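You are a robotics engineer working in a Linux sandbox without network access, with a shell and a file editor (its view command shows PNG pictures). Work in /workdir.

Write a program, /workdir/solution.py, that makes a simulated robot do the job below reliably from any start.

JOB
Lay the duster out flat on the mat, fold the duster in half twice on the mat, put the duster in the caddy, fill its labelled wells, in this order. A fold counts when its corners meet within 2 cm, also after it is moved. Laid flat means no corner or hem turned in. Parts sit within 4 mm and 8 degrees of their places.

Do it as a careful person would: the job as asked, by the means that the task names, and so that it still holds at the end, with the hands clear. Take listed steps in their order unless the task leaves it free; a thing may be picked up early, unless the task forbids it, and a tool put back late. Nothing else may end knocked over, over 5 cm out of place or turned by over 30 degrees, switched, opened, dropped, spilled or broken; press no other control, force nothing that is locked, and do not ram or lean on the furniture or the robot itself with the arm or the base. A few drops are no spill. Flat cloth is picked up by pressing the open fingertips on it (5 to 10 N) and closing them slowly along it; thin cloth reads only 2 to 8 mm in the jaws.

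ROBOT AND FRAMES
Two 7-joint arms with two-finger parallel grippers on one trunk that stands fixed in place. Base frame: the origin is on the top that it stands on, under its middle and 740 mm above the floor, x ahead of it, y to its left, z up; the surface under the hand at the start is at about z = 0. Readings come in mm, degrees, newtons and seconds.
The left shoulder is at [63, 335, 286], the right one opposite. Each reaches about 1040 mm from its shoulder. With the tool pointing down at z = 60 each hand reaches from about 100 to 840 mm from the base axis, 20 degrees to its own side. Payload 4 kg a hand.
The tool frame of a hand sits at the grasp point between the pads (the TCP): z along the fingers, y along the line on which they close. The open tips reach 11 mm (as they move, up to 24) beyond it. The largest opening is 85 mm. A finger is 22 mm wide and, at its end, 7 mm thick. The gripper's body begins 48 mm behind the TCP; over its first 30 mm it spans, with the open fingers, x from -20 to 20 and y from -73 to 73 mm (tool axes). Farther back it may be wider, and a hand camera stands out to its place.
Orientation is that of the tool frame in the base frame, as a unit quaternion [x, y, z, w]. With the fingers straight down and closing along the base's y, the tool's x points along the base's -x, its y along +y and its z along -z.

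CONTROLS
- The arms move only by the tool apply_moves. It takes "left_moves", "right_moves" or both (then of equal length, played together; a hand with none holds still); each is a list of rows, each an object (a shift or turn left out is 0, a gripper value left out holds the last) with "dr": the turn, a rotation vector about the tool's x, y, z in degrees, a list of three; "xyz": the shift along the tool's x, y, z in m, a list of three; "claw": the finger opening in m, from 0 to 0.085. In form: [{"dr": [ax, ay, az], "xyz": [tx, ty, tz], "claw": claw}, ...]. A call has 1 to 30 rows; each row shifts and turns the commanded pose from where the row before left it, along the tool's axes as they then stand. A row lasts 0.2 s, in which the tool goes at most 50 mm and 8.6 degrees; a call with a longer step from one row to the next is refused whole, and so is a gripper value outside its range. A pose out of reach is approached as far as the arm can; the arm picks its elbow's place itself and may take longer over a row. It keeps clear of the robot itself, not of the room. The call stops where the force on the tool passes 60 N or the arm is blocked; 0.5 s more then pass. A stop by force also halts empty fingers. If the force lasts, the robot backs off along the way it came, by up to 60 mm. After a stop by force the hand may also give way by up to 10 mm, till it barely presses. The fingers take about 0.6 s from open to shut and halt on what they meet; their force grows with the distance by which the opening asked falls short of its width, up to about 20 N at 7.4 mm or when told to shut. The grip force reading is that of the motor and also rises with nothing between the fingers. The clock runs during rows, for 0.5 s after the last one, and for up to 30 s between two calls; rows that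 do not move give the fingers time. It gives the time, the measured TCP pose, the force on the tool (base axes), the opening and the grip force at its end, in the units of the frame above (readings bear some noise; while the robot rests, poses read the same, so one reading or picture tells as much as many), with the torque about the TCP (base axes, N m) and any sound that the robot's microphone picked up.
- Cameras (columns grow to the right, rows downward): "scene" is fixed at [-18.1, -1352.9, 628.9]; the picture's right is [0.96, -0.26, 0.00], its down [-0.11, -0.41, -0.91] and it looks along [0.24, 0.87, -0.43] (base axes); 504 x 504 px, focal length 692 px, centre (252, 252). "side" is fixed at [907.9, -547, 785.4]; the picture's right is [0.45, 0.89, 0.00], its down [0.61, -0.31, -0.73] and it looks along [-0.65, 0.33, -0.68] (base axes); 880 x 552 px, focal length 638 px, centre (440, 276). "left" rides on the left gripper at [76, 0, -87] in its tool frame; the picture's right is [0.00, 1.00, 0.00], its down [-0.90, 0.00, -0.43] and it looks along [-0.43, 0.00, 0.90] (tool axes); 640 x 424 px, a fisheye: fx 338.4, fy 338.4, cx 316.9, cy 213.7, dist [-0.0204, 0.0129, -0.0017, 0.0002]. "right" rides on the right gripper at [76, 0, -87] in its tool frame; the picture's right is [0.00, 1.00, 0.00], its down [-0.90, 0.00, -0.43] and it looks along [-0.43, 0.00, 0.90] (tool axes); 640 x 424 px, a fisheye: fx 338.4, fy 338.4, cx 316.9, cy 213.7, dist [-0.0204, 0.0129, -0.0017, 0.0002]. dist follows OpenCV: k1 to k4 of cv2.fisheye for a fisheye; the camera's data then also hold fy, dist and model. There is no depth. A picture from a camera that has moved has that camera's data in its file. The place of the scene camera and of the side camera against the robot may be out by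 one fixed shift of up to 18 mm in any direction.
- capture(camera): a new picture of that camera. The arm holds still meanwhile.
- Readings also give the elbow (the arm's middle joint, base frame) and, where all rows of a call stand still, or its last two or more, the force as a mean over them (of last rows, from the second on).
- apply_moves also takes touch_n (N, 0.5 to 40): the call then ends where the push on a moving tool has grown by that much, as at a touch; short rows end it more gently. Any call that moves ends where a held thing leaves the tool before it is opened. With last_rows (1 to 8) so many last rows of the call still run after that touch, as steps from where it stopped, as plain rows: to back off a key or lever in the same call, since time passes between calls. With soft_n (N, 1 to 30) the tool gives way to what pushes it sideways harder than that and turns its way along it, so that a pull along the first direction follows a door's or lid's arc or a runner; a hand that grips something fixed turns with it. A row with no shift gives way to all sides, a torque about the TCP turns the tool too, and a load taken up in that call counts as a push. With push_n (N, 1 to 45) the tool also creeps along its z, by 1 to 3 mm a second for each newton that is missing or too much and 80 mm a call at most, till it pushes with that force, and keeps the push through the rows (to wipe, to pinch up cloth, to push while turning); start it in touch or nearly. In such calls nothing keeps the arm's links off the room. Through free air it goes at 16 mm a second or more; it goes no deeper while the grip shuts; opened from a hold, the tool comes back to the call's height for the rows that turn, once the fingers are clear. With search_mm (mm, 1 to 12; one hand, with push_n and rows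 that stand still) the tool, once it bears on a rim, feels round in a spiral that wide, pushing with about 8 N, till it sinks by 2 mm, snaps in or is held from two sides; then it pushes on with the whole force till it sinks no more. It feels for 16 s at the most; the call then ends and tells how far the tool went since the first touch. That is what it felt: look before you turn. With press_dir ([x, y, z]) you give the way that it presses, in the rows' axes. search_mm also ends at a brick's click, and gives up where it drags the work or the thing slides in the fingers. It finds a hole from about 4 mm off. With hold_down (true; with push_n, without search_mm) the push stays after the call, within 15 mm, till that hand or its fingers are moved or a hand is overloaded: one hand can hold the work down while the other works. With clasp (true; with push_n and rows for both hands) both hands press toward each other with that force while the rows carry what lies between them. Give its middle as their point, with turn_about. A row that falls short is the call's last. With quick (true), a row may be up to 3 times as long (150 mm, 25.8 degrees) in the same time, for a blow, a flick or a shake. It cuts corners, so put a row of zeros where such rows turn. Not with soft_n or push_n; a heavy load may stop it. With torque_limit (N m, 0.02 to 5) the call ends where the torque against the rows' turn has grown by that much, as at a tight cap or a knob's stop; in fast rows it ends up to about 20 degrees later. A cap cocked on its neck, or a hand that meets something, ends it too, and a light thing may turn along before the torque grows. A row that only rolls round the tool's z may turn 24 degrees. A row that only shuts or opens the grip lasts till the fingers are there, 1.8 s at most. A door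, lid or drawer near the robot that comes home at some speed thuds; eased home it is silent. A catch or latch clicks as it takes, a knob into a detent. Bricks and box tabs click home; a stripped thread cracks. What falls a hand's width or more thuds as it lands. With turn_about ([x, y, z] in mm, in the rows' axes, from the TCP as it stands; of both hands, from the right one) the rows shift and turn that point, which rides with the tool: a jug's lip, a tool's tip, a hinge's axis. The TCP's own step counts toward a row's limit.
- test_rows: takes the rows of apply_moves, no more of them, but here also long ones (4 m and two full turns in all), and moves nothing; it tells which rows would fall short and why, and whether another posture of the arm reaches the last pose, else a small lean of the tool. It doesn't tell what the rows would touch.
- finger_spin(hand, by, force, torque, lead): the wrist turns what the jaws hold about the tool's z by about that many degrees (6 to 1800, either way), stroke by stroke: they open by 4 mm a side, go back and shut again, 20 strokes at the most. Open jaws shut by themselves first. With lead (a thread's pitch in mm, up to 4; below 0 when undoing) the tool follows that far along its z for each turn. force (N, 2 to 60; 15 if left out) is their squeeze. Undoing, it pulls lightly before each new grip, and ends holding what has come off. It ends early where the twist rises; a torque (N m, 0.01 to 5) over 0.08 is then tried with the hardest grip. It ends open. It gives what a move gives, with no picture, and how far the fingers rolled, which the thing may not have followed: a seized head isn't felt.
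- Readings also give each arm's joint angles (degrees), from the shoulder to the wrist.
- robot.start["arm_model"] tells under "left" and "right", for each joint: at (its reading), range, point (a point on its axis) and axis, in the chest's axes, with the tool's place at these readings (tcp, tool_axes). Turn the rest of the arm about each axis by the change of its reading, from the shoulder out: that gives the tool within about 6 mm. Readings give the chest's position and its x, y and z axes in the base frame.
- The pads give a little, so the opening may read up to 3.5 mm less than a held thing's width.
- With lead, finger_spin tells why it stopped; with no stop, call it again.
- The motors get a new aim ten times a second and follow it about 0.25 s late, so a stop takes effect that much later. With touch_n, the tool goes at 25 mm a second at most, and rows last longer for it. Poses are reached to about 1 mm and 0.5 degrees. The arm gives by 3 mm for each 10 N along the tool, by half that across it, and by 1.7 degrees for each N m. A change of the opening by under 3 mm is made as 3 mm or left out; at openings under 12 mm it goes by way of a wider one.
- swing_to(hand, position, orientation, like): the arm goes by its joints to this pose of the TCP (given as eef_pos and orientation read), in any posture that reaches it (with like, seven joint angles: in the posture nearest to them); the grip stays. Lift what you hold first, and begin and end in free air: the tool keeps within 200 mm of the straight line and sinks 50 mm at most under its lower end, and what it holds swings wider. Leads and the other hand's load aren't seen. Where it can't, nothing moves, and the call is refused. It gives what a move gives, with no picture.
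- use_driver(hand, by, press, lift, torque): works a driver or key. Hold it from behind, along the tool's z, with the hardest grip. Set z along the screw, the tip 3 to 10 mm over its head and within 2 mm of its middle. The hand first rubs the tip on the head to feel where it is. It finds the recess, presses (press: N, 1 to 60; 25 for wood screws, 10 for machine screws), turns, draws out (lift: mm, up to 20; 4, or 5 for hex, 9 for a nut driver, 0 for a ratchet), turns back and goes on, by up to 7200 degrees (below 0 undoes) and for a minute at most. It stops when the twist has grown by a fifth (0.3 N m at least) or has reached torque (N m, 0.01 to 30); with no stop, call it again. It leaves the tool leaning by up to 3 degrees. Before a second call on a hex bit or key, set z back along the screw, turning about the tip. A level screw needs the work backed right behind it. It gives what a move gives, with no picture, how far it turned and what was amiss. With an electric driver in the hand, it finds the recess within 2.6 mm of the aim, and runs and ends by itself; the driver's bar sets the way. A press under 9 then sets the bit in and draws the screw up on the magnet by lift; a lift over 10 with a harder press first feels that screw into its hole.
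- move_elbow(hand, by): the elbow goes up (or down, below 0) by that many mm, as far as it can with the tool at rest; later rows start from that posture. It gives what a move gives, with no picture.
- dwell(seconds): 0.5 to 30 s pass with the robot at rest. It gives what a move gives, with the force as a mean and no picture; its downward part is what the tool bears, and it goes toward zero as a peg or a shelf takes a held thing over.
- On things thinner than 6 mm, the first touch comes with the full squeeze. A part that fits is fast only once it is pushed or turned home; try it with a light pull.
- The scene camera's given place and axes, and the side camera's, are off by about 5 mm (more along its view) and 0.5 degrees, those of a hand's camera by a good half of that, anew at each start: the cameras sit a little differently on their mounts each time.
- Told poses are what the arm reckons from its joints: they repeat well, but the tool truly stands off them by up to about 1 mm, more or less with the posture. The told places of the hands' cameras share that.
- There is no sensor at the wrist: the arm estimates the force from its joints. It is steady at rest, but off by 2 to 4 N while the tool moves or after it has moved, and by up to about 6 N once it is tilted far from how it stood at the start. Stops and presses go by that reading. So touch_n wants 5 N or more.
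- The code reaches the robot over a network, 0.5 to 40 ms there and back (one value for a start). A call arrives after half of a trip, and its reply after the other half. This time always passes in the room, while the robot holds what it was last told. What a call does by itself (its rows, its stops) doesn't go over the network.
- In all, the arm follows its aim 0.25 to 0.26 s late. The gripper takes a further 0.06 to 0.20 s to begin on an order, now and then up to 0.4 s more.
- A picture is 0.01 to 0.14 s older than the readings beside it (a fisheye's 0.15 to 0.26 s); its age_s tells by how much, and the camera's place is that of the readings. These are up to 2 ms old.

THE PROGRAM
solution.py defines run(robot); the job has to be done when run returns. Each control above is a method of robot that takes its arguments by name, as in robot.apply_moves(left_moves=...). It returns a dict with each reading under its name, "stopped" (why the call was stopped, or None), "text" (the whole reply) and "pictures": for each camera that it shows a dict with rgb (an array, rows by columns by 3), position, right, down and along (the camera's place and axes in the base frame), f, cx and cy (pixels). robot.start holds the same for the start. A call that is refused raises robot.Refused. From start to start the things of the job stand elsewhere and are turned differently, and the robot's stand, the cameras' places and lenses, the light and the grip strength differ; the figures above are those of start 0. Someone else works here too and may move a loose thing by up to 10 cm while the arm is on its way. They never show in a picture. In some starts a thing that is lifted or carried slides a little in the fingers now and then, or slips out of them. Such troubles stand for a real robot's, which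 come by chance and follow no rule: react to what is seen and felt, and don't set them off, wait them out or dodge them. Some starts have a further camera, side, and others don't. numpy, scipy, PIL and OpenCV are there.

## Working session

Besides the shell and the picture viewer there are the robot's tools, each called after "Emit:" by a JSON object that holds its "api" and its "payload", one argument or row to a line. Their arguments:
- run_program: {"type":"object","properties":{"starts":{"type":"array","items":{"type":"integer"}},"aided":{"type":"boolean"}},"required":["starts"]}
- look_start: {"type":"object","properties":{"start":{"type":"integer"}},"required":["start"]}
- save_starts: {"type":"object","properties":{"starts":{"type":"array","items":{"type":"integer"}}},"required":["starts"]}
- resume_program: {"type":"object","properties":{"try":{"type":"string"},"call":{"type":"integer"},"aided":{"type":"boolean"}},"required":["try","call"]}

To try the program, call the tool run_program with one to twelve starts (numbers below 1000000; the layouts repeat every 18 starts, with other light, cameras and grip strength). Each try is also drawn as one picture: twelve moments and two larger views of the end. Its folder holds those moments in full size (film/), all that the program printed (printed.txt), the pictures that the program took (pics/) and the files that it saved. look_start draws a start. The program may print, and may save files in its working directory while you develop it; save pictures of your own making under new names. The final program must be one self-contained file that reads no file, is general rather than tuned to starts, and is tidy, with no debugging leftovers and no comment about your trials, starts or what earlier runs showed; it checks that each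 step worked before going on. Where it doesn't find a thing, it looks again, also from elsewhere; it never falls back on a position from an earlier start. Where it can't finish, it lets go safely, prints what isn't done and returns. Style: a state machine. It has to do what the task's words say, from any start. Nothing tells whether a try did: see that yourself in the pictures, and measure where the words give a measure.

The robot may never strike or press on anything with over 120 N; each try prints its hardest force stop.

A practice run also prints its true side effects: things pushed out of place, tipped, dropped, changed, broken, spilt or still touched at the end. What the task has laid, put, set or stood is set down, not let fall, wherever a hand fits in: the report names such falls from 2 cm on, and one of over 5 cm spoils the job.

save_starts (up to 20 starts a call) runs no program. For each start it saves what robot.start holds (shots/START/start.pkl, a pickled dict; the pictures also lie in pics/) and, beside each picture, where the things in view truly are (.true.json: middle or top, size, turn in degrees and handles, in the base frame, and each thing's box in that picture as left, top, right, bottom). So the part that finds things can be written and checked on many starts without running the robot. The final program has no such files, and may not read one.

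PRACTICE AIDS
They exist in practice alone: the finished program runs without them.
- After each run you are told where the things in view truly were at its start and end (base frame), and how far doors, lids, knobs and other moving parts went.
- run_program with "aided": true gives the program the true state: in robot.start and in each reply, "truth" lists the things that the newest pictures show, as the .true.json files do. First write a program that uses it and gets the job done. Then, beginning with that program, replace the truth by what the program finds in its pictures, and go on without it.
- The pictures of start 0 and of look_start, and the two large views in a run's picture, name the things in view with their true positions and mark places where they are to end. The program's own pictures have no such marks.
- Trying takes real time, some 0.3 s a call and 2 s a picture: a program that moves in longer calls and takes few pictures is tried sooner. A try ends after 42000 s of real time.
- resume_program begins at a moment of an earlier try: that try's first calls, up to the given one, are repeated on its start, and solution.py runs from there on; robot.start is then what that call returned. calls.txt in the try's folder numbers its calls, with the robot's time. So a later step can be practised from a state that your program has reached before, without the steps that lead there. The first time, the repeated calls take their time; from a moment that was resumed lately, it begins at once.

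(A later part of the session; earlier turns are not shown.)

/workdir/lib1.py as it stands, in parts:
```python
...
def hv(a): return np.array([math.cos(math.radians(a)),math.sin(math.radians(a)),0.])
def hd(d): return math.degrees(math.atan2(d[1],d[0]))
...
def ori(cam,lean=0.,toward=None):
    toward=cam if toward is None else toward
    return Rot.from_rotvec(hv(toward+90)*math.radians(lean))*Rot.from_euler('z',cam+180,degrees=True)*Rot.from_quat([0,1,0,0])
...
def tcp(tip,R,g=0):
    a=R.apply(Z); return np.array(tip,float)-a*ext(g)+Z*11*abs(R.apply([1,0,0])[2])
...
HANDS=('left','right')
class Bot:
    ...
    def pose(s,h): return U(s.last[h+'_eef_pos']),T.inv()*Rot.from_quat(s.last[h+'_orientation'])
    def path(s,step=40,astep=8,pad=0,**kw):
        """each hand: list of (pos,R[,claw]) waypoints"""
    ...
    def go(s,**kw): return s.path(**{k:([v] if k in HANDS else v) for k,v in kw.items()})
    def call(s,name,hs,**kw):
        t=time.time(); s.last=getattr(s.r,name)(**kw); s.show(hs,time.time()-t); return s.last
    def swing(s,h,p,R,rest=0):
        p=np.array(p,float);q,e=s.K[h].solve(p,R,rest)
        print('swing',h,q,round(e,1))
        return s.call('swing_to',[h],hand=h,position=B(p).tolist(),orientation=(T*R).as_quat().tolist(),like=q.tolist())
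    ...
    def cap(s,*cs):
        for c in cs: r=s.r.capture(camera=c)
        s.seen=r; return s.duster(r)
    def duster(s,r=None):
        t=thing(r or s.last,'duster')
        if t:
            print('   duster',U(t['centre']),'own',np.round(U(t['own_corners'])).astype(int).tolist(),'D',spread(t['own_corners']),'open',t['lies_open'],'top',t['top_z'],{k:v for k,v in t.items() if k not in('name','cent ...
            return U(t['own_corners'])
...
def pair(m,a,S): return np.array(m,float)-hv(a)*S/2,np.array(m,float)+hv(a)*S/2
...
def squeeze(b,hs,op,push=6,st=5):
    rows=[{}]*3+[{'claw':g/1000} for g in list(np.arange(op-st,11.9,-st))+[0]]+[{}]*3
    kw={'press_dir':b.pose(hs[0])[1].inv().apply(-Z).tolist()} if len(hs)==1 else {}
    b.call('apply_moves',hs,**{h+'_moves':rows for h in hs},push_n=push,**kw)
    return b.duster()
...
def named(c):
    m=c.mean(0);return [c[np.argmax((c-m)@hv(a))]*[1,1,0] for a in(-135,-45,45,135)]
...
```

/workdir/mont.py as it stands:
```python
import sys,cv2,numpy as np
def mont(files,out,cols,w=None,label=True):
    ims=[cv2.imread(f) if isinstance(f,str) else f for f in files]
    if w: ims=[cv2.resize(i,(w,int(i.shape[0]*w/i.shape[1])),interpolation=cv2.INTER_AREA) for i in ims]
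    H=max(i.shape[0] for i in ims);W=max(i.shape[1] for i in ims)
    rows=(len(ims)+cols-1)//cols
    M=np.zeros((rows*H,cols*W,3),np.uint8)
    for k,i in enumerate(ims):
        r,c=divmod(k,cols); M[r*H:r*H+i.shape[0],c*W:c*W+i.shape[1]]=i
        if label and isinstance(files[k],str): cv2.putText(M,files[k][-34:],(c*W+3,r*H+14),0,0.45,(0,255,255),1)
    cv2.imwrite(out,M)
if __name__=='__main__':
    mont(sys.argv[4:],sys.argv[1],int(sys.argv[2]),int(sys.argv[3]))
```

View /workdir/v/a.png

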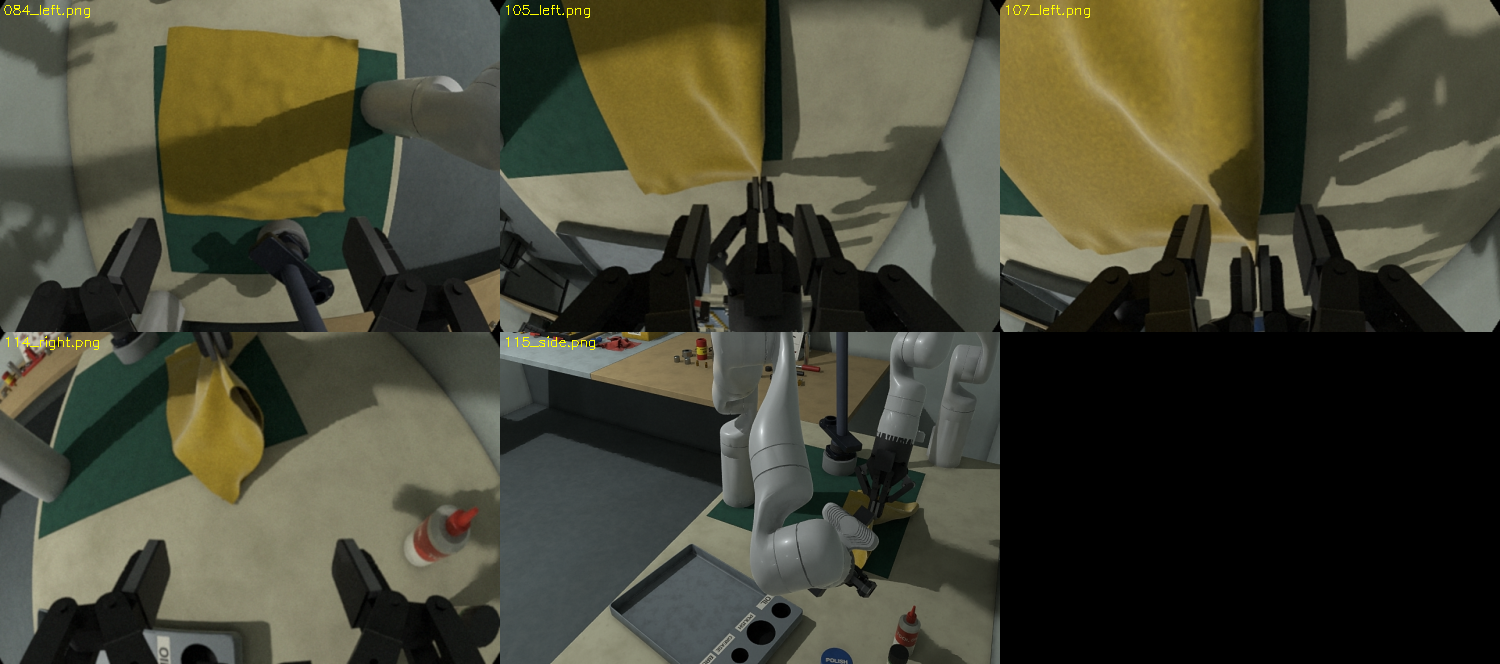

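```bash
cd /workdir; cut -c1-220 lib1.py; echo ------; cat e39.py; echo -----; cat e38.py; cat last.sh brief.sh
```

```text
import math, time, pickle
import numpy as np, cv2
from scipy.spatial.transform import Rotation as Rot
_log=open('log.txt','w')
_print=print
def print(*a): _print(*a,file=_log,flush=True)
np.set_printoptions(precision=1,suppress=True,linewidth=200)
T=Rot.from_euler('z',-45,degrees=True); O=np.array([110.,-103,0])
def B(p): return O+T.apply(np.array(p,float))
def U(p): return T.inv().apply(np.array(p,float)-O)
def hv(a): return np.array([math.cos(math.radians(a)),math.sin(math.radians(a)),0.])
def hd(d): return math.degrees(math.atan2(d[1],d[0]))
Z=np.array([0,0,1.])
def ori(cam,lean=0.,toward=None):
    toward=cam if toward is None else toward
    return Rot.from_rotvec(hv(toward+90)*math.radians(lean))*Rot.from_euler('z',cam+180,degrees=True)*Rot.from_quat([0,1,0,0])
def ext(g): return 11+math.sqrt(57.5**2-(g/2-5.5)**2)-44
def tcp(tip,R,g=0):
    a=R.apply(Z); return np.array(tip,float)-a*ext(g)+Z*11*abs(R.apply([1,0,0])[2])
class Kin:
    def __init__(s,m,chest):
        s.at=np.array(m['at']);s.rng=np.array(m['range']);s.pt=U(np.array(m['point'])+chest)
        s.ax=T.inv().apply(np.array(m['axis']));s.ax/=np.linalg.norm(s.ax,axis=1)[:,None]
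        s.tcp=U(np.array(m['tcp'])+chest); s.R=(T.inv()*Rot.from_matrix(np.array(m['tool_axes']).T)).as_matrix()
        s.sg=np.sign(s.ax[0][2])
    def fk(s,q):
        R=np.eye(3);t=np.zeros(3);P=[];A=[]
        for i in range(7):
            p=R@s.pt[i]+t;a=R@s.ax[i];P.append(p);A.append(a)
            Ri=cv2.Rodrigues(a*math.radians(q[i]-s.at[i]))[0]
            R=Ri@R;t=Ri@(t-p)+p
        return R@s.tcp+t,R@s.R,np.array(P),np.array(A)
    def ik(s,p,R,q0,rest=0):
        q=np.array(q0,float);R=R.as_matrix()
        for it in range(60):
            t,Rt,P,A=s.fk(q)
            e=np.r_[p-t,300*cv2.Rodrigues(R@Rt.T)[0].ravel()]
            J=np.vstack([np.cross(A,t-P).T,300*A.T])
            Ji=J.T@np.linalg.inv(J@J.T+100*np.eye(6))
            d=Ji@e
            z=np.zeros(7); z[2]=-math.radians(q[2]-rest)*.5
            d+=z-Ji@(J@z)
            d*=min(1,.4/np.abs(d).max())
            q=np.clip(q+np.degrees(d),s.rng[:,0],s.rng[:,1])
            if np.abs(d).max()<1e-3:break
        return q,np.linalg.norm(e)
    def solve(s,p,R,rest=0):
        h=hd(p-R.apply([0,0,310])-s.pt[0]); j7=(h-hd(R.apply([1,0,0]))+180)%360-180
        return s.ik(p,R,[s.sg*(h-45),20,0,100,0,60,-s.sg*j7],rest)
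HANDS=('left','right')
class Bot:
    def __init__(s,robot):
        s.r=robot; s.last=robot.start
        m=robot.start.get('arm_model') or pickle.loads(MODEL)
        s.K={h:Kin(m[h],np.array(robot.start['chest position'])) for h in HANDS}
    def pose(s,h): return U(s.last[h+'_eef_pos']),T.inv()*Rot.from_quat(s.last[h+'_orientation'])
    def path(s,step=40,astep=8,pad=0,**kw):
        """each hand: list of (pos,R[,claw]) waypoints"""
        W={h:kw.pop(h) for h in HANDS if h in kw}
        cur={h:s.pose(h) for h in W}; rows={h:[] for h in W}
        for k in range(len(next(iter(W.values())))):
            n=1;tg={}
            for h in W:
                w=W[h][k];p0,R0=cur[h]
                p=p0 if w[0] is None else np.array(w[0],float);R=R0 if w[1] is None else w[1]
                tg[h]=p,R,(w[2] if len(w)>2 else None)
                n=max(n,math.ceil(np.linalg.norm(p-p0)/step),math.ceil(np.degrees((R0.inv()*R).magnitude())/astep))
            for h,(p,R,c) in tg.items():
                p0,R0=cur[h];rv=(R0.inv()*R).as_rotvec()
                for i in range(n):
                    r={'xyz':((R0*Rot.from_rotvec(rv*i/n)).inv().apply((p-p0)/n)/1000).tolist(),'dr':np.degrees(rv/n).tolist()}
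                    if c is not None:r['claw']=c/1000
                    rows[h].append(r)
                cur[h]=p,R
        for h in W: rows[h]+=[{}]*pad
        for i in range(0,len(rows[h]),30):
            s.call('apply_moves',W,**{h+'_moves':v[i:i+30] for h,v in rows.items()},**kw)
            if s.last['stopped']: break
        return s.last
    def go(s,**kw): return s.path(**{k:([v] if k in HANDS else v) for k,v in kw.items()})
    def call(s,name,hs,**kw):
        t=time.time(); s.last=getattr(s.r,name)(**kw); s.show(hs,time.time()-t); return s.last
    def swing(s,h,p,R,rest=0):
        p=np.array(p,float);q,e=s.K[h].solve(p,R,rest)
        print('swing',h,q,round(e,1))
        return s.call('swing_to',[h],hand=h,position=B(p).tolist(),orientation=(T*R).as_quat().tolist(),like=q.tolist())
    def show(s,hs,dt=0):
        L=s.last
        for h in hs:
            print(f"t={L['clock']:.1f} rt={dt:.0f} {h[0]} {U(L[h+'_eef_pos'])} F={L[h+'_wrist_force']} gap={L[h+'_finger_gap']} g={L[h+'_grip_force']} J={np.round(L[h+'_joint angles']).astype(int)} elb={np.round(U(L[h+'_
    def cap(s,*cs):
        for c in cs: r=s.r.capture(camera=c)
        s.seen=r; return s.duster(r)
    def duster(s,r=None):
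        t=thing(r or s.last,'duster')
        if t:
            print('   duster',U(t['centre']),'own',np.round(U(t['own_corners'])).astype(int).tolist(),'D',spread(t['own_corners']),'open',t['lies_open'],'top',t['top_z'],{k:v for k,v in t.items() if k not in('name','cent
            return U(t['own_corners'])
    def pinch(s,h,p,R,op=30,zs=4,push=7,steps=6,hover=45):
        s.go(**{h:(tcp(np.r_[p[:2],zs+hover],R,op),R,op)})
        s.go(**{h:(tcp(np.r_[p[:2],zs+4],R,op),R,op)})
        s.call('apply_moves',[h],**{h+'_moves':[{}]*3+[{'claw':op*(1-(i+1)/steps)/1000} for i in range(steps)]+[{}]*2},push_n=push,press_dir=R.inv().apply(-Z).tolist())
        s.duster()
def thing(r,name):
    for t in r.get('truth') or []:
        if name in t['name'] and 'centre' in t: return t
MODEL=b'\x80\x04\x95\xad\x06\x00\x00\x00\x00\x00\x00}\x94(\x8c\x04left\x94}\x94(\x8c\x02at\x94]\x94(G@G\xe7\xae\x14z\xe1HG@CC\xd7\n=p\xa4G@\x02Q\xeb\x85\x1e\xb8RG@N\xc0\x00\x00\x00\x00\x00G\xbf\xf6\xe1G\xae\x14z\xe1G@T\x
def pair(m,a,S): return np.array(m,float)-hv(a)*S/2,np.array(m,float)+hv(a)*S/2
def slide(b,push,n,**hs):
    rows={}
    for h,d in hs.items():
        R=b.pose(h)[1]; rows[h+'_moves']=[{}]*3+[{'xyz':(R.inv().apply(np.array(d,float))/n/1000).tolist()}]*n
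    kw={}
    if len(hs)==1: kw['press_dir']=R.inv().apply(-Z).tolist()
    b.call('apply_moves',list(hs),push_n=push,**rows,**kw); b.duster()
def top(b):
    b.go(right=([330,60,250],ori(45,10)))
    b.go(left=([60,60,380],ori(0,-12),85))
    b.cap('left')
def loc(b,h,d): return (b.pose(h)[1].inv().apply(np.array(d,float))/1000).tolist()
def tipgrip(b,h,c,out,R,op=30,inset=27,push=6,zs=2,steps=5,follow=1.):
    """corner c, outward heading; the inner finger stays put"""
    p=np.r_[c[:2],0]-hv(out)*(inset-op/2)
    b.path(**{h:[(tcp(p+Z*(zs+45),R,op),R,op),(tcp(p+Z*(zs+4),R,op),R,op)]})
    d=loc(b,h,-hv(out)*op/2/steps*follow)
    b.call('apply_moves',[h],**{h+'_moves':[{}]*3+[{'claw':op*(1-(i+1)/steps)/1000,'xyz':d} for i in range(steps)]+[{}]*2},push_n=push,press_dir=R.inv().apply(-Z).tolist())
    b.duster()
def laydown(b,A,S,mid,fin):
    pass
def edgegrip(b,h,c,out,R,op=30,inset=27,push=6,zs=2,follow=1.):
    p=np.r_[c[:2],0]-hv(out)*(inset-op/2)
    b.path(**{h:[(tcp(p+Z*(zs+45),R,op),R,op),(tcp(p+Z*(zs+4),R,op),R,op)]})
    gs=list(np.arange(op-6,12.5,-6));rows=[{}]*3;g0=op
    for g in gs+[0]:
        if g==0: rows+=[{'claw':0.,'xyz':loc(b,h,-hv(out)*g0/2*follow)}]
        else: rows+=[{'claw':g/1000,'xyz':loc(b,h,-hv(out)*(g0-g)/2*follow)}]
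        g0=g
    b.call('apply_moves',[h],**{h+'_moves':rows+[{}]*3},push_n=push,press_dir=R.inv().apply(-Z).tolist())
    b.duster()
def pinch2(b,h,p,R,op=30,push=7,zs=4,d=None,st=5):
    p=np.r_[p[:2],0]
    b.path(**{h:[(tcp(p+Z*(zs+45),R,op),R,op),(tcp(p+Z*(zs+4),R,op),R,op)]})
    rows=[{}]*3;g0=op
    for g in list(np.arange(op-st,11.9,-st))+[0]:
        rows+=[{'claw':g/1000}]
        if d is not None: rows[-1]['xyz']=loc(b,h,d*(g0-g)/2)
        g0=g
    b.call('apply_moves',[h],**{h+'_moves':rows+[{}]*4},push_n=push,press_dir=R.inv().apply(-Z).tolist())
    b.duster()
def squeeze(b,hs,op,push=6,st=5):
    rows=[{}]*3+[{'claw':g/1000} for g in list(np.arange(op-st,11.9,-st))+[0]]+[{}]*3
    kw={'press_dir':b.pose(hs[0])[1].inv().apply(-Z).tolist()} if len(hs)==1 else {}
    b.call('apply_moves',hs,**{h+'_moves':rows for h in hs},push_n=push,**kw)
    return b.duster()
def WP(*ws,op=0,c=None): return [(tcp(w[:3],ori(*w[3:]),op),ori(*w[3:]),c) for w in ws]
def squeeze2(b,ins,op,push=7,st=6,lead=4,end=0,follow=1.):
    """ins: hand -> inward unit vector; inner finger static"""
    hs=list(ins);rows={h:[{}]*3 for h in hs};g0=op
    for k,g in enumerate(list(np.arange(op-st,max(end+2,11.9),-st))+[end]):
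        for h in hs: rows[h].append({'claw':g/1000,'xyz':loc(b,h,ins[h]*((g0-g)/2*follow+(lead if k==0 else 0)))})
        g0=g
    kw={'press_dir':b.pose(hs[0])[1].inv().apply(-Z).tolist()} if len(hs)==1 else {}
    b.call('apply_moves',hs,**{h+'_moves':rows[h]+[{}]*3 for h in hs},push_n=push,**kw)
    return b.duster()
def ori2(cam,lean,roll,out): return Rot.from_rotvec(hv(out+90)*math.radians(roll))*ori(cam,lean)

def spread(c):
    c=np.array(c,float);d=c[:,None]-c[None];return int(round(np.linalg.norm(d[...,:2],axis=-1).max())),int(round(np.linalg.norm(d,axis=-1).max()))
def gather(b,hs,op,mid=17,rise=3,push=6):
    rows=[{}]*3+[{'claw':g/1000} for g in np.linspace(op,mid,int((op-mid)/6)+1)[1:]]
    kw={'press_dir':b.pose(hs[0])[1].inv().apply(-Z).tolist()} if len(hs)==1 else {}
    b.call('apply_moves',hs,**{h+'_moves':rows for h in hs},push_n=push,**kw)
    b.go(**{h:(b.pose(h)[0]+Z*rise,None) for h in hs})
    b.go(**{h:(None,None,0) for h in hs},pad=2);b.duster()
def named(c):
    m=c.mean(0);return [c[np.argmax((c-m)@hv(a))]*[1,1,0] for a in(-135,-45,45,135)]
def fold1(b,off,c):
    A,Bc,C,D=named(c)
    l0=(A+D)/2;r0=(Bc+C)/2;a=hd(r0-l0);m=(l0+r0)/2+hv(a+90)*off
    l0,r0=pair(m,a,262)
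    R=ori(a)
    b.go(left=(l0+[20,20,170],R,36),right=(r0+Z*150,R,36))
    b.path(left=[(tcp(l0+Z*6,R,36),R)],right=[(tcp(r0+Z*6,R,36),R)])
    rows=[{}]*3+[{'claw':g/1000} for g in(31,26,21,16,12,0)]+[{}]*2
    b.call('apply_moves',HANDS,left_moves=rows,right_moves=rows,push_n=6);b.duster()
    def W(*ws):
        o={'left':[],'right':[]}
        for u,v,z in ws:
            l,r=pair([u,v,z],0,258);o['left'].append((tcp(l,R),R));o['right'].append((tcp(r,R),R))
        return o
    b.path(**W((m[0]+5,m[1],100),(m[0]+8,m[1],195)),step=25);b.duster()
    b.path(**W((m[0]+8,35,190),(m[0]+5,75,135),(m[0]-3,150,65),(m[0]-8,205,12)),step=20);b.duster()
    b.go(left=(None,None,40),right=(None,None,40),pad=1)
    b.go(left=(b.pose('left')[0]+[0,0,120],None,60),right=(b.pose('right')[0]+[0,0,120],None,60))
    return b.duster()
def fold2(b,u0,v0,op=54,S=128,mid=17,lean=0,push=6,zend=16,uend=205):
    def W(*ws,op=0,c=None):
        o={'left':[],'right':[]}
        for u,v,z,*l in ws:
            Q=Rot.from_rotvec(hv(90)*math.radians(l[0] if l else 0));RL=Q*ori(90,10);RR=Q*ori(90)
            l,r=pair([u,v,z],-90,S);o['left'].append((tcp(l,RL,op),RL,c));o['right'].append((tcp(r,RR,op),RR,c))
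        return o
    b.go(left=([u0-20,250,170],ori(90,10),op),right=([u0+90,60,170],ori(90),op))
    b.path(**W((u0,v0,60),(u0,v0,9),op=op))
    gather(b,HANDS,op,mid,push=push)
    b.path(**W((u0,v0,100),(u0-10,v0,200),(uend-280,v0+10,200)),step=25);b.duster()
    b.path(**W((uend-240,v0+10,180),(uend-190,v0,150),(uend-125,v0,105),(uend-55,v0,50,lean/2),(uend,v0,zend,lean)),step=20);b.duster()
    b.go(left=(None,None,45),right=(None,None,45),pad=1);b.duster()
    b.go(left=(b.pose('left')[0]+[0,14,0]-b.pose('left')[1].apply(Z*80),None,60),right=(b.pose('right')[0]-b.pose('right')[1].apply(Z*80),None,60))
    return b.duster()
def low(tip,R,g):
    """TCP such that the lower finger's lowest edge is at tip"""
    y=R.apply([0,1,0]);y=y if y[2]<0 else -y
    return np.array(tip,float)-R.apply(Z)*ext(g)-y*(g/2+7)
def lay2(b,u0,vl,vr,sg=-1,lean=30,uend=-10,zend=14,ll=10):
    def W(*ws):
        o={'left':[],'right':[]}
        for u,z,l in ws:
            Q=Rot.from_rotvec(hv(90)*math.radians(l*sg));RL=Q*ori(90,ll);RR=Q*ori(90)
            o['left'].append((tcp([u,vl,z],RL),RL));o['right'].append((tcp([u,vr,z],RR),RR))
        return o
    b.path(**W((u0,100,0),(u0,195,0)),step=25);b.duster()
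    b.cap('side')
    b.path(**W(*[(uend-sg*d,z,l) for d,z,l in[(245,190,0),(195,160,0),(125,110,lean/3),(55,52,lean*2/3),(0,zend,lean)]]),step=20);b.duster()
    b.go(left=(None,None,36),right=(None,None,36),pad=1);b.duster()
    b.go(left=(b.pose('left')[0]+[0,5,20]-b.pose('left')[1].apply(Z*60),None,60),right=(b.pose('right')[0]+Z*20-b.pose('right')[1].apply(Z*60),None,60))
    return b.duster()
------
def run(robot):
    b=Bot(robot)
    c=b.duster(robot.start)
    b.go(left=([-60,150,300],ori(0)))
    p=np.array([360,175,32.]);R=ori(58,35)
    b.swing('right',p+Z*130,R);b.go(right=(None,None,78))
    b.go(right=(p,R));b.go(right=(None,None,0),pad=3)
    q=np.array([520,200,32.]);R2=ori(45,10)
    b.path(right=[(p+Z*40,R),(q+Z*40,R),(q,R)]);b.go(right=(None,None,78),pad=2)
    b.path(right=[(q+Z*120,R),([300,100,250],ori(0),36)])
    A,Bc,C,D=named(c)
    l0=(A+D)/2;r0=(Bc+C)/2;a=hd(r0-l0);e=hv(a)
    l0=l0+e*45;r0=r0-e*24;S=np.linalg.norm(r0-l0);m=(l0+r0)/2
    R=ori(a)
    b.go(left=(l0+[20,20,170],R,36),right=(r0+Z*150,R,36))
    b.path(left=[(tcp(l0+Z*6,R,36),R)],right=[(tcp(r0+Z*6,R,36),R)])
    squeeze(b,HANDS,36)
    R=ori(0)
    def W(*ws):
        o={'left':[],'right':[]}
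        for u,v,z in ws:
            l,r=pair([u,v,z],0,S-2);o['left'].append((tcp(l,R),R));o['right'].append((tcp(r,R),R))
        return o
    b.path(**W((105,m[1],100),(110,m[1],195)),step=25);b.duster()
    b.path(**W((110,35,190),(110,75,135),(110,150,65),(110,208,12)),step=20);b.duster()
    ur=110+S/2-1
    b.go(left=(None,None,36),right=(tcp([ur,208,12],ori(0,20)),ori(0,20)),pad=1)
    b.go(left=(b.pose('left')[0]+[0,0,150],None,40));b.duster()
    RL=ori(175,20);ul=ur-36
    b.swing('left',[ul-90,208,170],RL)
    b.cap('left')
    b.path(left=[(tcp([ul-20,208,70],RL),RL),(tcp([ul,208,11],RL),RL)],step=25)
    b.cap('left')
    b.go(left=(None,None,0),pad=2);b.duster()
    b.go(right=(None,None,30),pad=1)
    R=ori(160,50,0)
    b.go(right=([340,180,130],ori(0,20),80))
    b.go(left=(tcp([ul-10,175,110],RL),RL),step=20);b.duster()
    b.swing('right',[390,165,140],R)
    b.cap('right','side')
-----
def run(robot):
    b=Bot(robot)
    p=np.array([360,175,32.]);R=ori(58,35)
    b.swing('right',p+Z*130,R);b.go(right=(None,None,78))
    b.go(right=(p,R));b.go(right=(None,None,0),pad=3)
    q=np.array([640,180,32.]);R2=ori(36,35)
    b.path(right=[(p+Z*60,R),(q+Z*60,R2),(q,R2)]);b.go(right=(None,None,78),pad=2)
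    b.path(right=[(q+Z*200,R2),([400,100,250],ori(90,30,0),70)])
    RL=ori(165);op=40
    b.swing('left',[220,214,170],RL)
    b.path(left=[(tcp([220,214,60],RL,op),RL,op),(tcp([220,214,9],RL,op),RL)])
    squeeze2(b,{'left':hv(255)},op,push=6,lead=0,follow=.5)
    RL=ori(175,22)
    b.go(left=(tcp([205,175,110],RL),RL),step=20);b.duster()
    R=ori(160,50,0)
    b.path(right=[([340,165,130],R,80)],step=30)
    b.cap('right','side')
    b.go(right=([285,165,85],R,80),step=20)
    b.cap('right')
    b.go(right=([240,165,58],R,80),step=15);b.duster()
    b.cap('right','side')
    b.go(right=(None,None,22),pad=1);b.duster()
    b.cap('right')
    R=ori(135,50,0)
    b.go(right=([238,125,35],R),left=(tcp([205,190,145],RL),RL),step=12);b.duster()
    b.cap('right','side')
    b.go(right=(None,None,0),pad=2);b.duster()
    b.cap('right','side')
D=${1:-$(ls -d runs/* | tail -1)}; echo $D; cat $D/log.txt | tail -${2:-70} | cut -c1-190
python3 - $D <<'P'
import sys,glob,cv2,os,re
from mont import mont
D=sys.argv[1]
fs=[f for f in sorted(glob.glob(D+'/pics/*.png')) if '/000_' not in f][-12:]
ims=[]
for f in fs:
    im=cv2.imread(f);h,w=im.shape[:2]
    if h==w: im=im[h//6:h//6+w*2//3]
    im=cv2.resize(im,(500,332),interpolation=cv2.INTER_AREA); cv2.putText(im,os.path.basename(f),(3,14),0,.45,(0,255,255)); ims.append(im)
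if ims: mont(ims,'v/a.png',min(3,len(ims)))
P
sh last.sh "$1" 200 | sed -E 's/F=\[[^]]*\] //; s/elb=\[[^]]*\]//; s/rt=[0-9]+ //' | uniq | grep -E "${2:-duster|gap=[0-9]\.[0-9] |runs|stop|#}" | uniq | cut -c1-150
```

```bash
cd /workdir; ls; ls runs | tail -8; cat runs/046_start4/calls.txt | tail -30 | cut -c1-200; cat e11.py; cat e3.py
```

```text
brief.sh
crop.py
e1.py
e10.py
e11.py
e12.py
e13.py
e14.py
e15.py
e16.py
e17.py
e18.py
e19.py
e2.py
e20.py
e21.py
e22.py
e23.py
e24.py
e25.py
e26.py
e27.py
e28.py
e29.py
e3.py
e30.py
e31.py
e32.py
e33.py
e34.py
e35.py
e36.py
e37.py
e38.py
e39.py
e4.py
e5.py
e6.py
e7.py
e8.py
e9.py
k1.py
k2.py
kin.py
last.sh
lib0.py
lib1.py
mont.py
orth.py
pics
runs
shots
solution.py
start0
summ.py
v
vis.py
039_start4
040_start4
041_start4
042_start4
043_start4
044_start4
045_start4
046_start4
59 125.4 s apply_moves
60 127.1 s apply_moves
61 129.7 s apply_moves
62 129.7 s capture
63 131.3 s apply_moves
64 133.7 s swing_to
65 134.6 s apply_moves
66 135.9 s apply_moves
67 137.6 s apply_moves
68 139.8 s apply_moves
69 141.2 s apply_moves
70 142.2 s apply_moves
71 145.1 s apply_moves
72 146.6 s apply_moves
73 150.7 s apply_moves
74 152.8 s apply_moves
75 156.3 s apply_moves
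76 157.6 s apply_moves
77 158.9 s apply_moves
78 168.7 s swing_to
79 168.7 s capture
80 170.6 s apply_moves
81 170.6 s capture
82 172.1 s apply_moves
83 173.4 s apply_moves
84 175.2 s apply_moves
85 176.9 s apply_moves
86 185.6 s swing_to
87 185.6 s capture
88 185.6 s capture
def run(robot):
    b=Bot(robot)
    c=b.duster(robot.start)
    t=[t for t in robot.start['truth'] if t['name']=='caddy' and 'top' in t][0]
    m=U(t['top']);a=(t['yaw']+45+45)%90-45
    n=hv(a);e=hv(a+90)
    def tr(p): return np.array([(p-m)@n,(p-m)@e])
    pl=m+n*(-112+17)+e*(tr(c[3])[1]-15); pr=m+n*(tr(c[0])[0]+18)+e*(-112+27)
    RL=ori(a,-22); RR=ori(a-30,10,a)
    b.swing('right',pr+Z*200,RR)
    b.pinch('right',pr,RR,op=24,hover=60)
    b.cap('right')
    b.swing('left',pl+[-80,30,200],RL)
    b.pinch('left',pl,RL,op=26,hover=60)
    assert b.last['right_finger_gap']>.8
    b.go(left=(pl+Z*100,None),right=(pr+Z*100,None),step=25)
    L=[];Rr=[]
    for m,a,S,RL,RR in[([370,-60,230],-90,220,ori(0,-22),ori(-30,10,0)),([300,40,360],-70,270,ori(15,-18),ori(10,5,0)),([230,150,420],-40,285,ori(40,-12),ori(60,0)),([110,270,420],0,295,ori(70,10,0),ori(110,0))]:
        l,r=pair(m,a,S);L.append((l,RL));Rr.append((r,RR))
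    b.path(left=L,right=Rr,step=30,pad=3)
    b.cap('scene','side','right')
    L=[];Rr=[]
    for m,RL,RR in[([100,280,365],ori(70,10,0),ori(110,0)),([95,225,320],ori(70,10,0),ori(110,5)),([85,45,170],ori(70,20,0),ori(90,20,45))]:
        l,r=pair(m,0,295);L.append((l,RL));Rr.append((r,RR))
    b.path(left=L,right=Rr,step=25)
    b.cap('side')
    RL=ori(70,15,30);RR=ori(60,35,45)
    b.go(left=(tcp([-65,-108,12],RL),RL),right=(tcp([230,-100,12],RR),RR),step=20)
    b.go(left=(None,None,35),right=(None,None,35),pad=1)
    b.go(left=(b.pose('left')[0]+[10,10,120],None,60),right=(b.pose('right')[0]+[10,10,120],None,60))
    top(b)
ITEMS={'oil':(35,50),'polish':(52,32),'grease':(30,45),'brush':(26,45)}
def park(b):
    base=b.K['right'].pt[0]
    it={n:U(thing(b.r.start,n)['centre']) for n in ITEMS}
    order=sorted(it,key=lambda n:-np.linalg.norm((it[n]-base)[:2]))
    for k,n in enumerate(order):
        d,z=ITEMS[n];p=np.r_[it[n][:2],z];h=hd(p-base);R=ori(h,35)
        b.swing('right',p+Z*130,R)
        b.go(right=(None,None,d+22))
        b.go(right=(p,R))
        b.go(right=(None,None,0),pad=3)
        b.go(right=(p+Z*110,R))
        q=np.array([620-75*k,300,z]);R2=ori(180,35)
        b.path(right=[((p+q)/2+Z*110,ori((h+180)/2,35)),(q+Z*110,R2)])
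        b.go(right=(q+Z*.5,R2))
        b.go(right=(None,None,d+22),pad=2)
        b.go(right=(q+Z*130,R2))
    b.cap('side')
def run(robot):
    b=Bot(robot)
    c=b.duster(robot.start)
    p,R=b.pose('left')
    b.go(left=([150,200,300],R))
    b.swing('left',[-50,150,250],ori(-45))
    park(b)
    m=c.mean(0)
    e=(c[0]-c[3])*[1,1,0];e/=np.linalg.norm(e);n=np.cross(Z,e)
    pl=c[3]+e*28+n*16; pr=c[0]+(n-e)*23
    RL=ori(hd(n),-25); RR=ori(hd(n)-45,12)
    b.swing('right',pr+Z*200,RR)
    b.cap('right')
    b.pinch('right',pr,RR,hover=70)
    b.cap('right')
    b.swing('left',pl+[-80,30,200],RL)
    b.cap('left')
    b.pinch('left',pl,RL,hover=70)
    b.cap('left')
    b.go(left=(pl+Z*100,None),right=(pr+Z*100,None),step=25)
    b.cap('left','right','side')
```

```bash
cd /workdir; cat e35.py; sh brief.sh runs/042_start4; ls runs/046_start4 runs/046_start4/film; sh brief.sh runs/046_start4
```

```text
def run(robot):
    b=Bot(robot)
    c=b.duster(robot.start)
    RL=ori(90,20);RR=ori(90,12);S=135;op=66
    def W(*ws,op=0,c=None):
        o={'left':[],'right':[]}
        for u,v,z in ws:
            l,r=pair([u,v,z],-90,S);o['left'].append((tcp(l,RL,op),RL,c));o['right'].append((tcp(r,RR,op),RR,c))
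        return o
    u0=-60;v0=140
    b.go(left=([-60,260,170],RL,op),right=([60,90,170],RR,op))
    b.path(**W((u0,v0,110),(u0,v0,9),op=op))
    gather(b,HANDS,op,20,5)
    b.cap('right')
    b.path(**W((-55,v0,80),(-45,v0,200),(-40,v0,335)),step=25);b.duster()
    b.cap('side')
    b.path(**W((-10,v0,318),(60,v0,280),(140,v0,215),(205,v0,140)),step=25);c=b.duster()
    b.cap('side')
    ue=c[:2,0].mean()+38;ve=c[:2,1].mean()+88
    b.path(**W((160,v0,125),(ue+50,ve,75),(ue,ve,18)),step=20);b.duster()
    b.cap('side')
    b.go(left=(None,None,45),right=(None,None,45),pad=1);b.duster()
    b.go(left=(b.pose('left')[0]+[0,25,80],None,60),right=(b.pose('right')[0]+[0,15,80],None,60))
    top(b)
runs/042_start4
   duster [ 72.1 134.4   5. ] own [[256, 49, 13], [251, 56, 1], [-103, 54, 3], [-96, 48, 7]] D (359, 359) open 0.51 top 18.0 {}
t=169.2 l [-59.8 211.8  32.8] gap=4.8 g=6.1 J=[ 32  34  -4 137 -57  22 -24]  
   duster [ 47.4 133.6   6. ] own [[223, 52, 14], [219, 58, 3], [-92, 65, 3], [-85, 55, 15]] D (316, 316) open 0.44 top 33.0 {}
t=172.5 l [-40.2 215.1 361.4] gap=4.8 g=6.2 J=[ 46  -1  10 101 -19  84 -78]  
   duster [-33.2 135.1 225. ] own [[-22, 45, 53], [-33, 64, 48], [-65, 64, 311], [-47, 52, 318]] D (47, 271) open 0.07 top 360.0 {}
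   duster [-33.2 135.1 225. ] own [[-21, 45, 53], [-33, 64, 48], [-65, 64, 311], [-47, 52, 318]] D (48, 271) open 0.08 top 360.0 {}
t=176.1 l [204.3 214.9 165.4] gap=4.8 g=7.1 J=[ 45  41  10  78 -29  68 -70]  
   duster [175.4 134.4  61. ] own [[60, 46, 3], [41, 72, 4], [178, 62, 117], [195, 51, 123]] D (156, 196) open 0.25 top 164.0 {}
t=178.6 l [ 89.6 222.7  44.8] gap=4.8 g=6.0 J=[ 40  40   4 109 -37  40 -51]  
   duster [127.3 138.6  11. ] own [[60, 45, 4], [40, 71, 3], [73, 66, 7], [80, 60, 9]] D (41, 42) open 0.24 top 43.0 {}
   duster [128.7 138.6  12. ] own [[60, 45, 4], [41, 71, 4], [71, 68, 7], [84, 56, 6]] D (46, 46) open 0.24 top 49.0 {}
   duster [127.3 138.6  12. ] own [[60, 45, 4], [41, 71, 4], [71, 68, 7], [83, 56, 6]] D (44, 44) open 0.24 top 48.0 {}
runs/046_start4:
calls.txt
film
film.png
log.txt
pics
printed.txt
solution.py

runs/046_start4/film:
00_130s.png
01_138s.png
02_138s.png
03_145s.png
04_145s.png
05_153s.png
06_153s.png
07_169s.png
08_169s.png
09_186s.png
10_186s.png
11_186s.png
runs/046_start4
   duster [79.2 43.8  4. ] own [[247, -142, 15], [269, 206, 1], [-87, 224, 3], [-90, -128, 5]] D (496, 496) open 0.98 top 15.0 {}
t=150.7 l [-42.6  46.3  27.4] gap=2.0 g=24.7 J=[ 80  36  -2 120   2  23 -36]  
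t=150.7 r [233.9  32.5  27.5] gap=2.5 g=24.1 J=[ 28  30  12 143 -38  10 -28]  
   duster [80.6 42.4  5. ] own [[256, -127, 9], [267, 192, 1], [-87, 209, 3], [-92, -115, 4]] D (480, 480) open 0.91 top 28.0 {}
t=152.8 l [-28.   40.2 217.3] gap=2.0 g=24.8 J=[ 78  17  -3 104   1  59 -37]  
t=152.8 r [247.1  40.4 218.5] gap=2.5 g=24.6 J=[ 56   0  39 125   0  55 -63]  
   duster [ 94.8  36.8 113. ] own [[278, 26, 35], [272, 41, 31], [-77, 53, 31], [-67, 18, 29]] D (356, 356) open 0.1 top 207.0 {}
t=156.3 l [-28.4 208.6  37.1] gap=2.0 g=25.5 J=[ 54  32  -2 130   3  18 -14]  
t=156.3 r [246.2 207.3  35.2] gap=2.5 g=24.6 J=[ 46  40  26 112 -30  35 -44]  
   duster [ 92.6 135.1   5. ] own [[279, 47, 7], [269, 53, 1], [-85, 61, 3], [-76, 44, 3]] D (364, 364) open 0.5 top 32.0 {}
t=157.6 r [256.1 208.   38.2] gap=2.5 g=25.0 J=[ 25  44  16 102 -36  52 -30]  
   duster [ 93.3 135.8   6. ] own [[281, 50, 4], [270, 57, 1], [-84, 62, 3], [-74, 45, 4]] D (365, 365) open 0.5 top 35.0 {}
t=172.1 l [203.9 209.4  37.9] gap=2.0 g=24.8 J=[ 47  42  -7 107  28  12 152]  
   duster [ 96.9 142.1   6. ] own [[285, 67, 6], [273, 65, 1], [-78, 63, 3], [-65, 47, 4]] D (363, 363) open 0.47 top 37.0 {}
t=176.9 l [193.7 176.1 137.6] gap=2.0 g=24.8 J=[ 45  32 -15 104  23  27 154]  
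   duster [109.6 147.8  32. ] own [[291, 131, 4], [281, 122, 1], [-59, 83, 3], [-47, 65, 4]] D (353, 353) open 0.37 top 137.0 {}
   duster [109.6 147.8  32. ] own [[291, 131, 4], [281, 122, 1], [-59, 83, 3], [-47, 65, 4]] D (353, 353) open 0.37 top 136.0 {}
```

View /workdir/start0/pics/000_side.png

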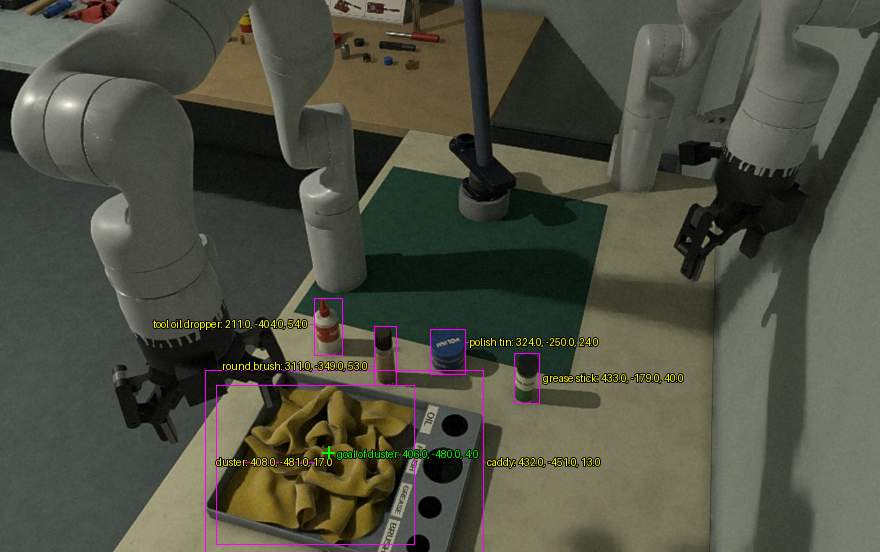

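```bash
cd /workdir; cat >> lib1.py <<'E'
def roll(b,h,deg,c=None):
    n=math.ceil(abs(deg)/23.5);r={'dr':[0,0,deg/n]}
    if c is not None:r['claw']=c/1000
    b.call('apply_moves',[h],**{h+'_moves':[r]*n})
E
cat > e40.py <<'E'
def run(robot):
    b=Bot(robot)
    c=b.duster(robot.start)
    if c is None: c=b.cap('side')
    A,Bc,C,D=named(c)
    l0=(A+D)/2;r0=(Bc+C)/2;a=hd(r0-l0);e=hv(a)
    l0=l0+e*28;r0=r0-e*28;S=np.linalg.norm(r0-l0);m=(l0+r0)/2
    R=ori(a)
    b.go(left=(l0+[20,20,170],R,36),right=(r0+Z*150,R,36))
    b.path(left=[(tcp(l0+Z*6,R,36),R)],right=[(tcp(r0+Z*6,R,36),R)])
    squeeze(b,HANDS,36)
    R=ori(0)
    def W(*ws):
        o={'left':[],'right':[]}
        for u,v,z in ws:
            l,r=pair([u,v,z],0,S-2);o['left'].append((tcp(l,R),R));o['right'].append((tcp(r,R),R))
        return o
    b.path(**W((100,m[1],100),(105,m[1],195)),step=25,pad=4);b.duster()
    b.path(**W((105,35,190),(105,75,135),(105,150,65),(105,208,12)),step=20);b.duster()
    ur=105+S/2-1
    b.go(left=(None,None,36),right=(None,None,36),pad=1)
    b.path(left=[(b.pose('left')[0]+[0,0,90],None,40),([100,208,160],None)],right=[(b.pose('right')[0]+[0,0,90],None,40),([380,165,150],ori(20,20),80)]);b.duster()
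    roll(b,'left',-175)
    RL=ori(175,20)
    b.path(left=[(tcp([ur-25,208,80],RL),RL)],step=45)
    b.cap('left')
    b.path(left=[(tcp([ur-2,208,7],RL,40),RL)],step=25)
    b.cap('left')
    b.go(left=(None,None,0),pad=2);b.duster()
    b.go(left=(tcp([ur-35,178,110],RL),RL),step=20);b.duster()
    R=ori(160,50,0)
    b.swing('right',[390,165,140],R)
    b.cap('right','side','left')
E
cat lib1.py e40.py > solution.py
```

```text
(no output)
```

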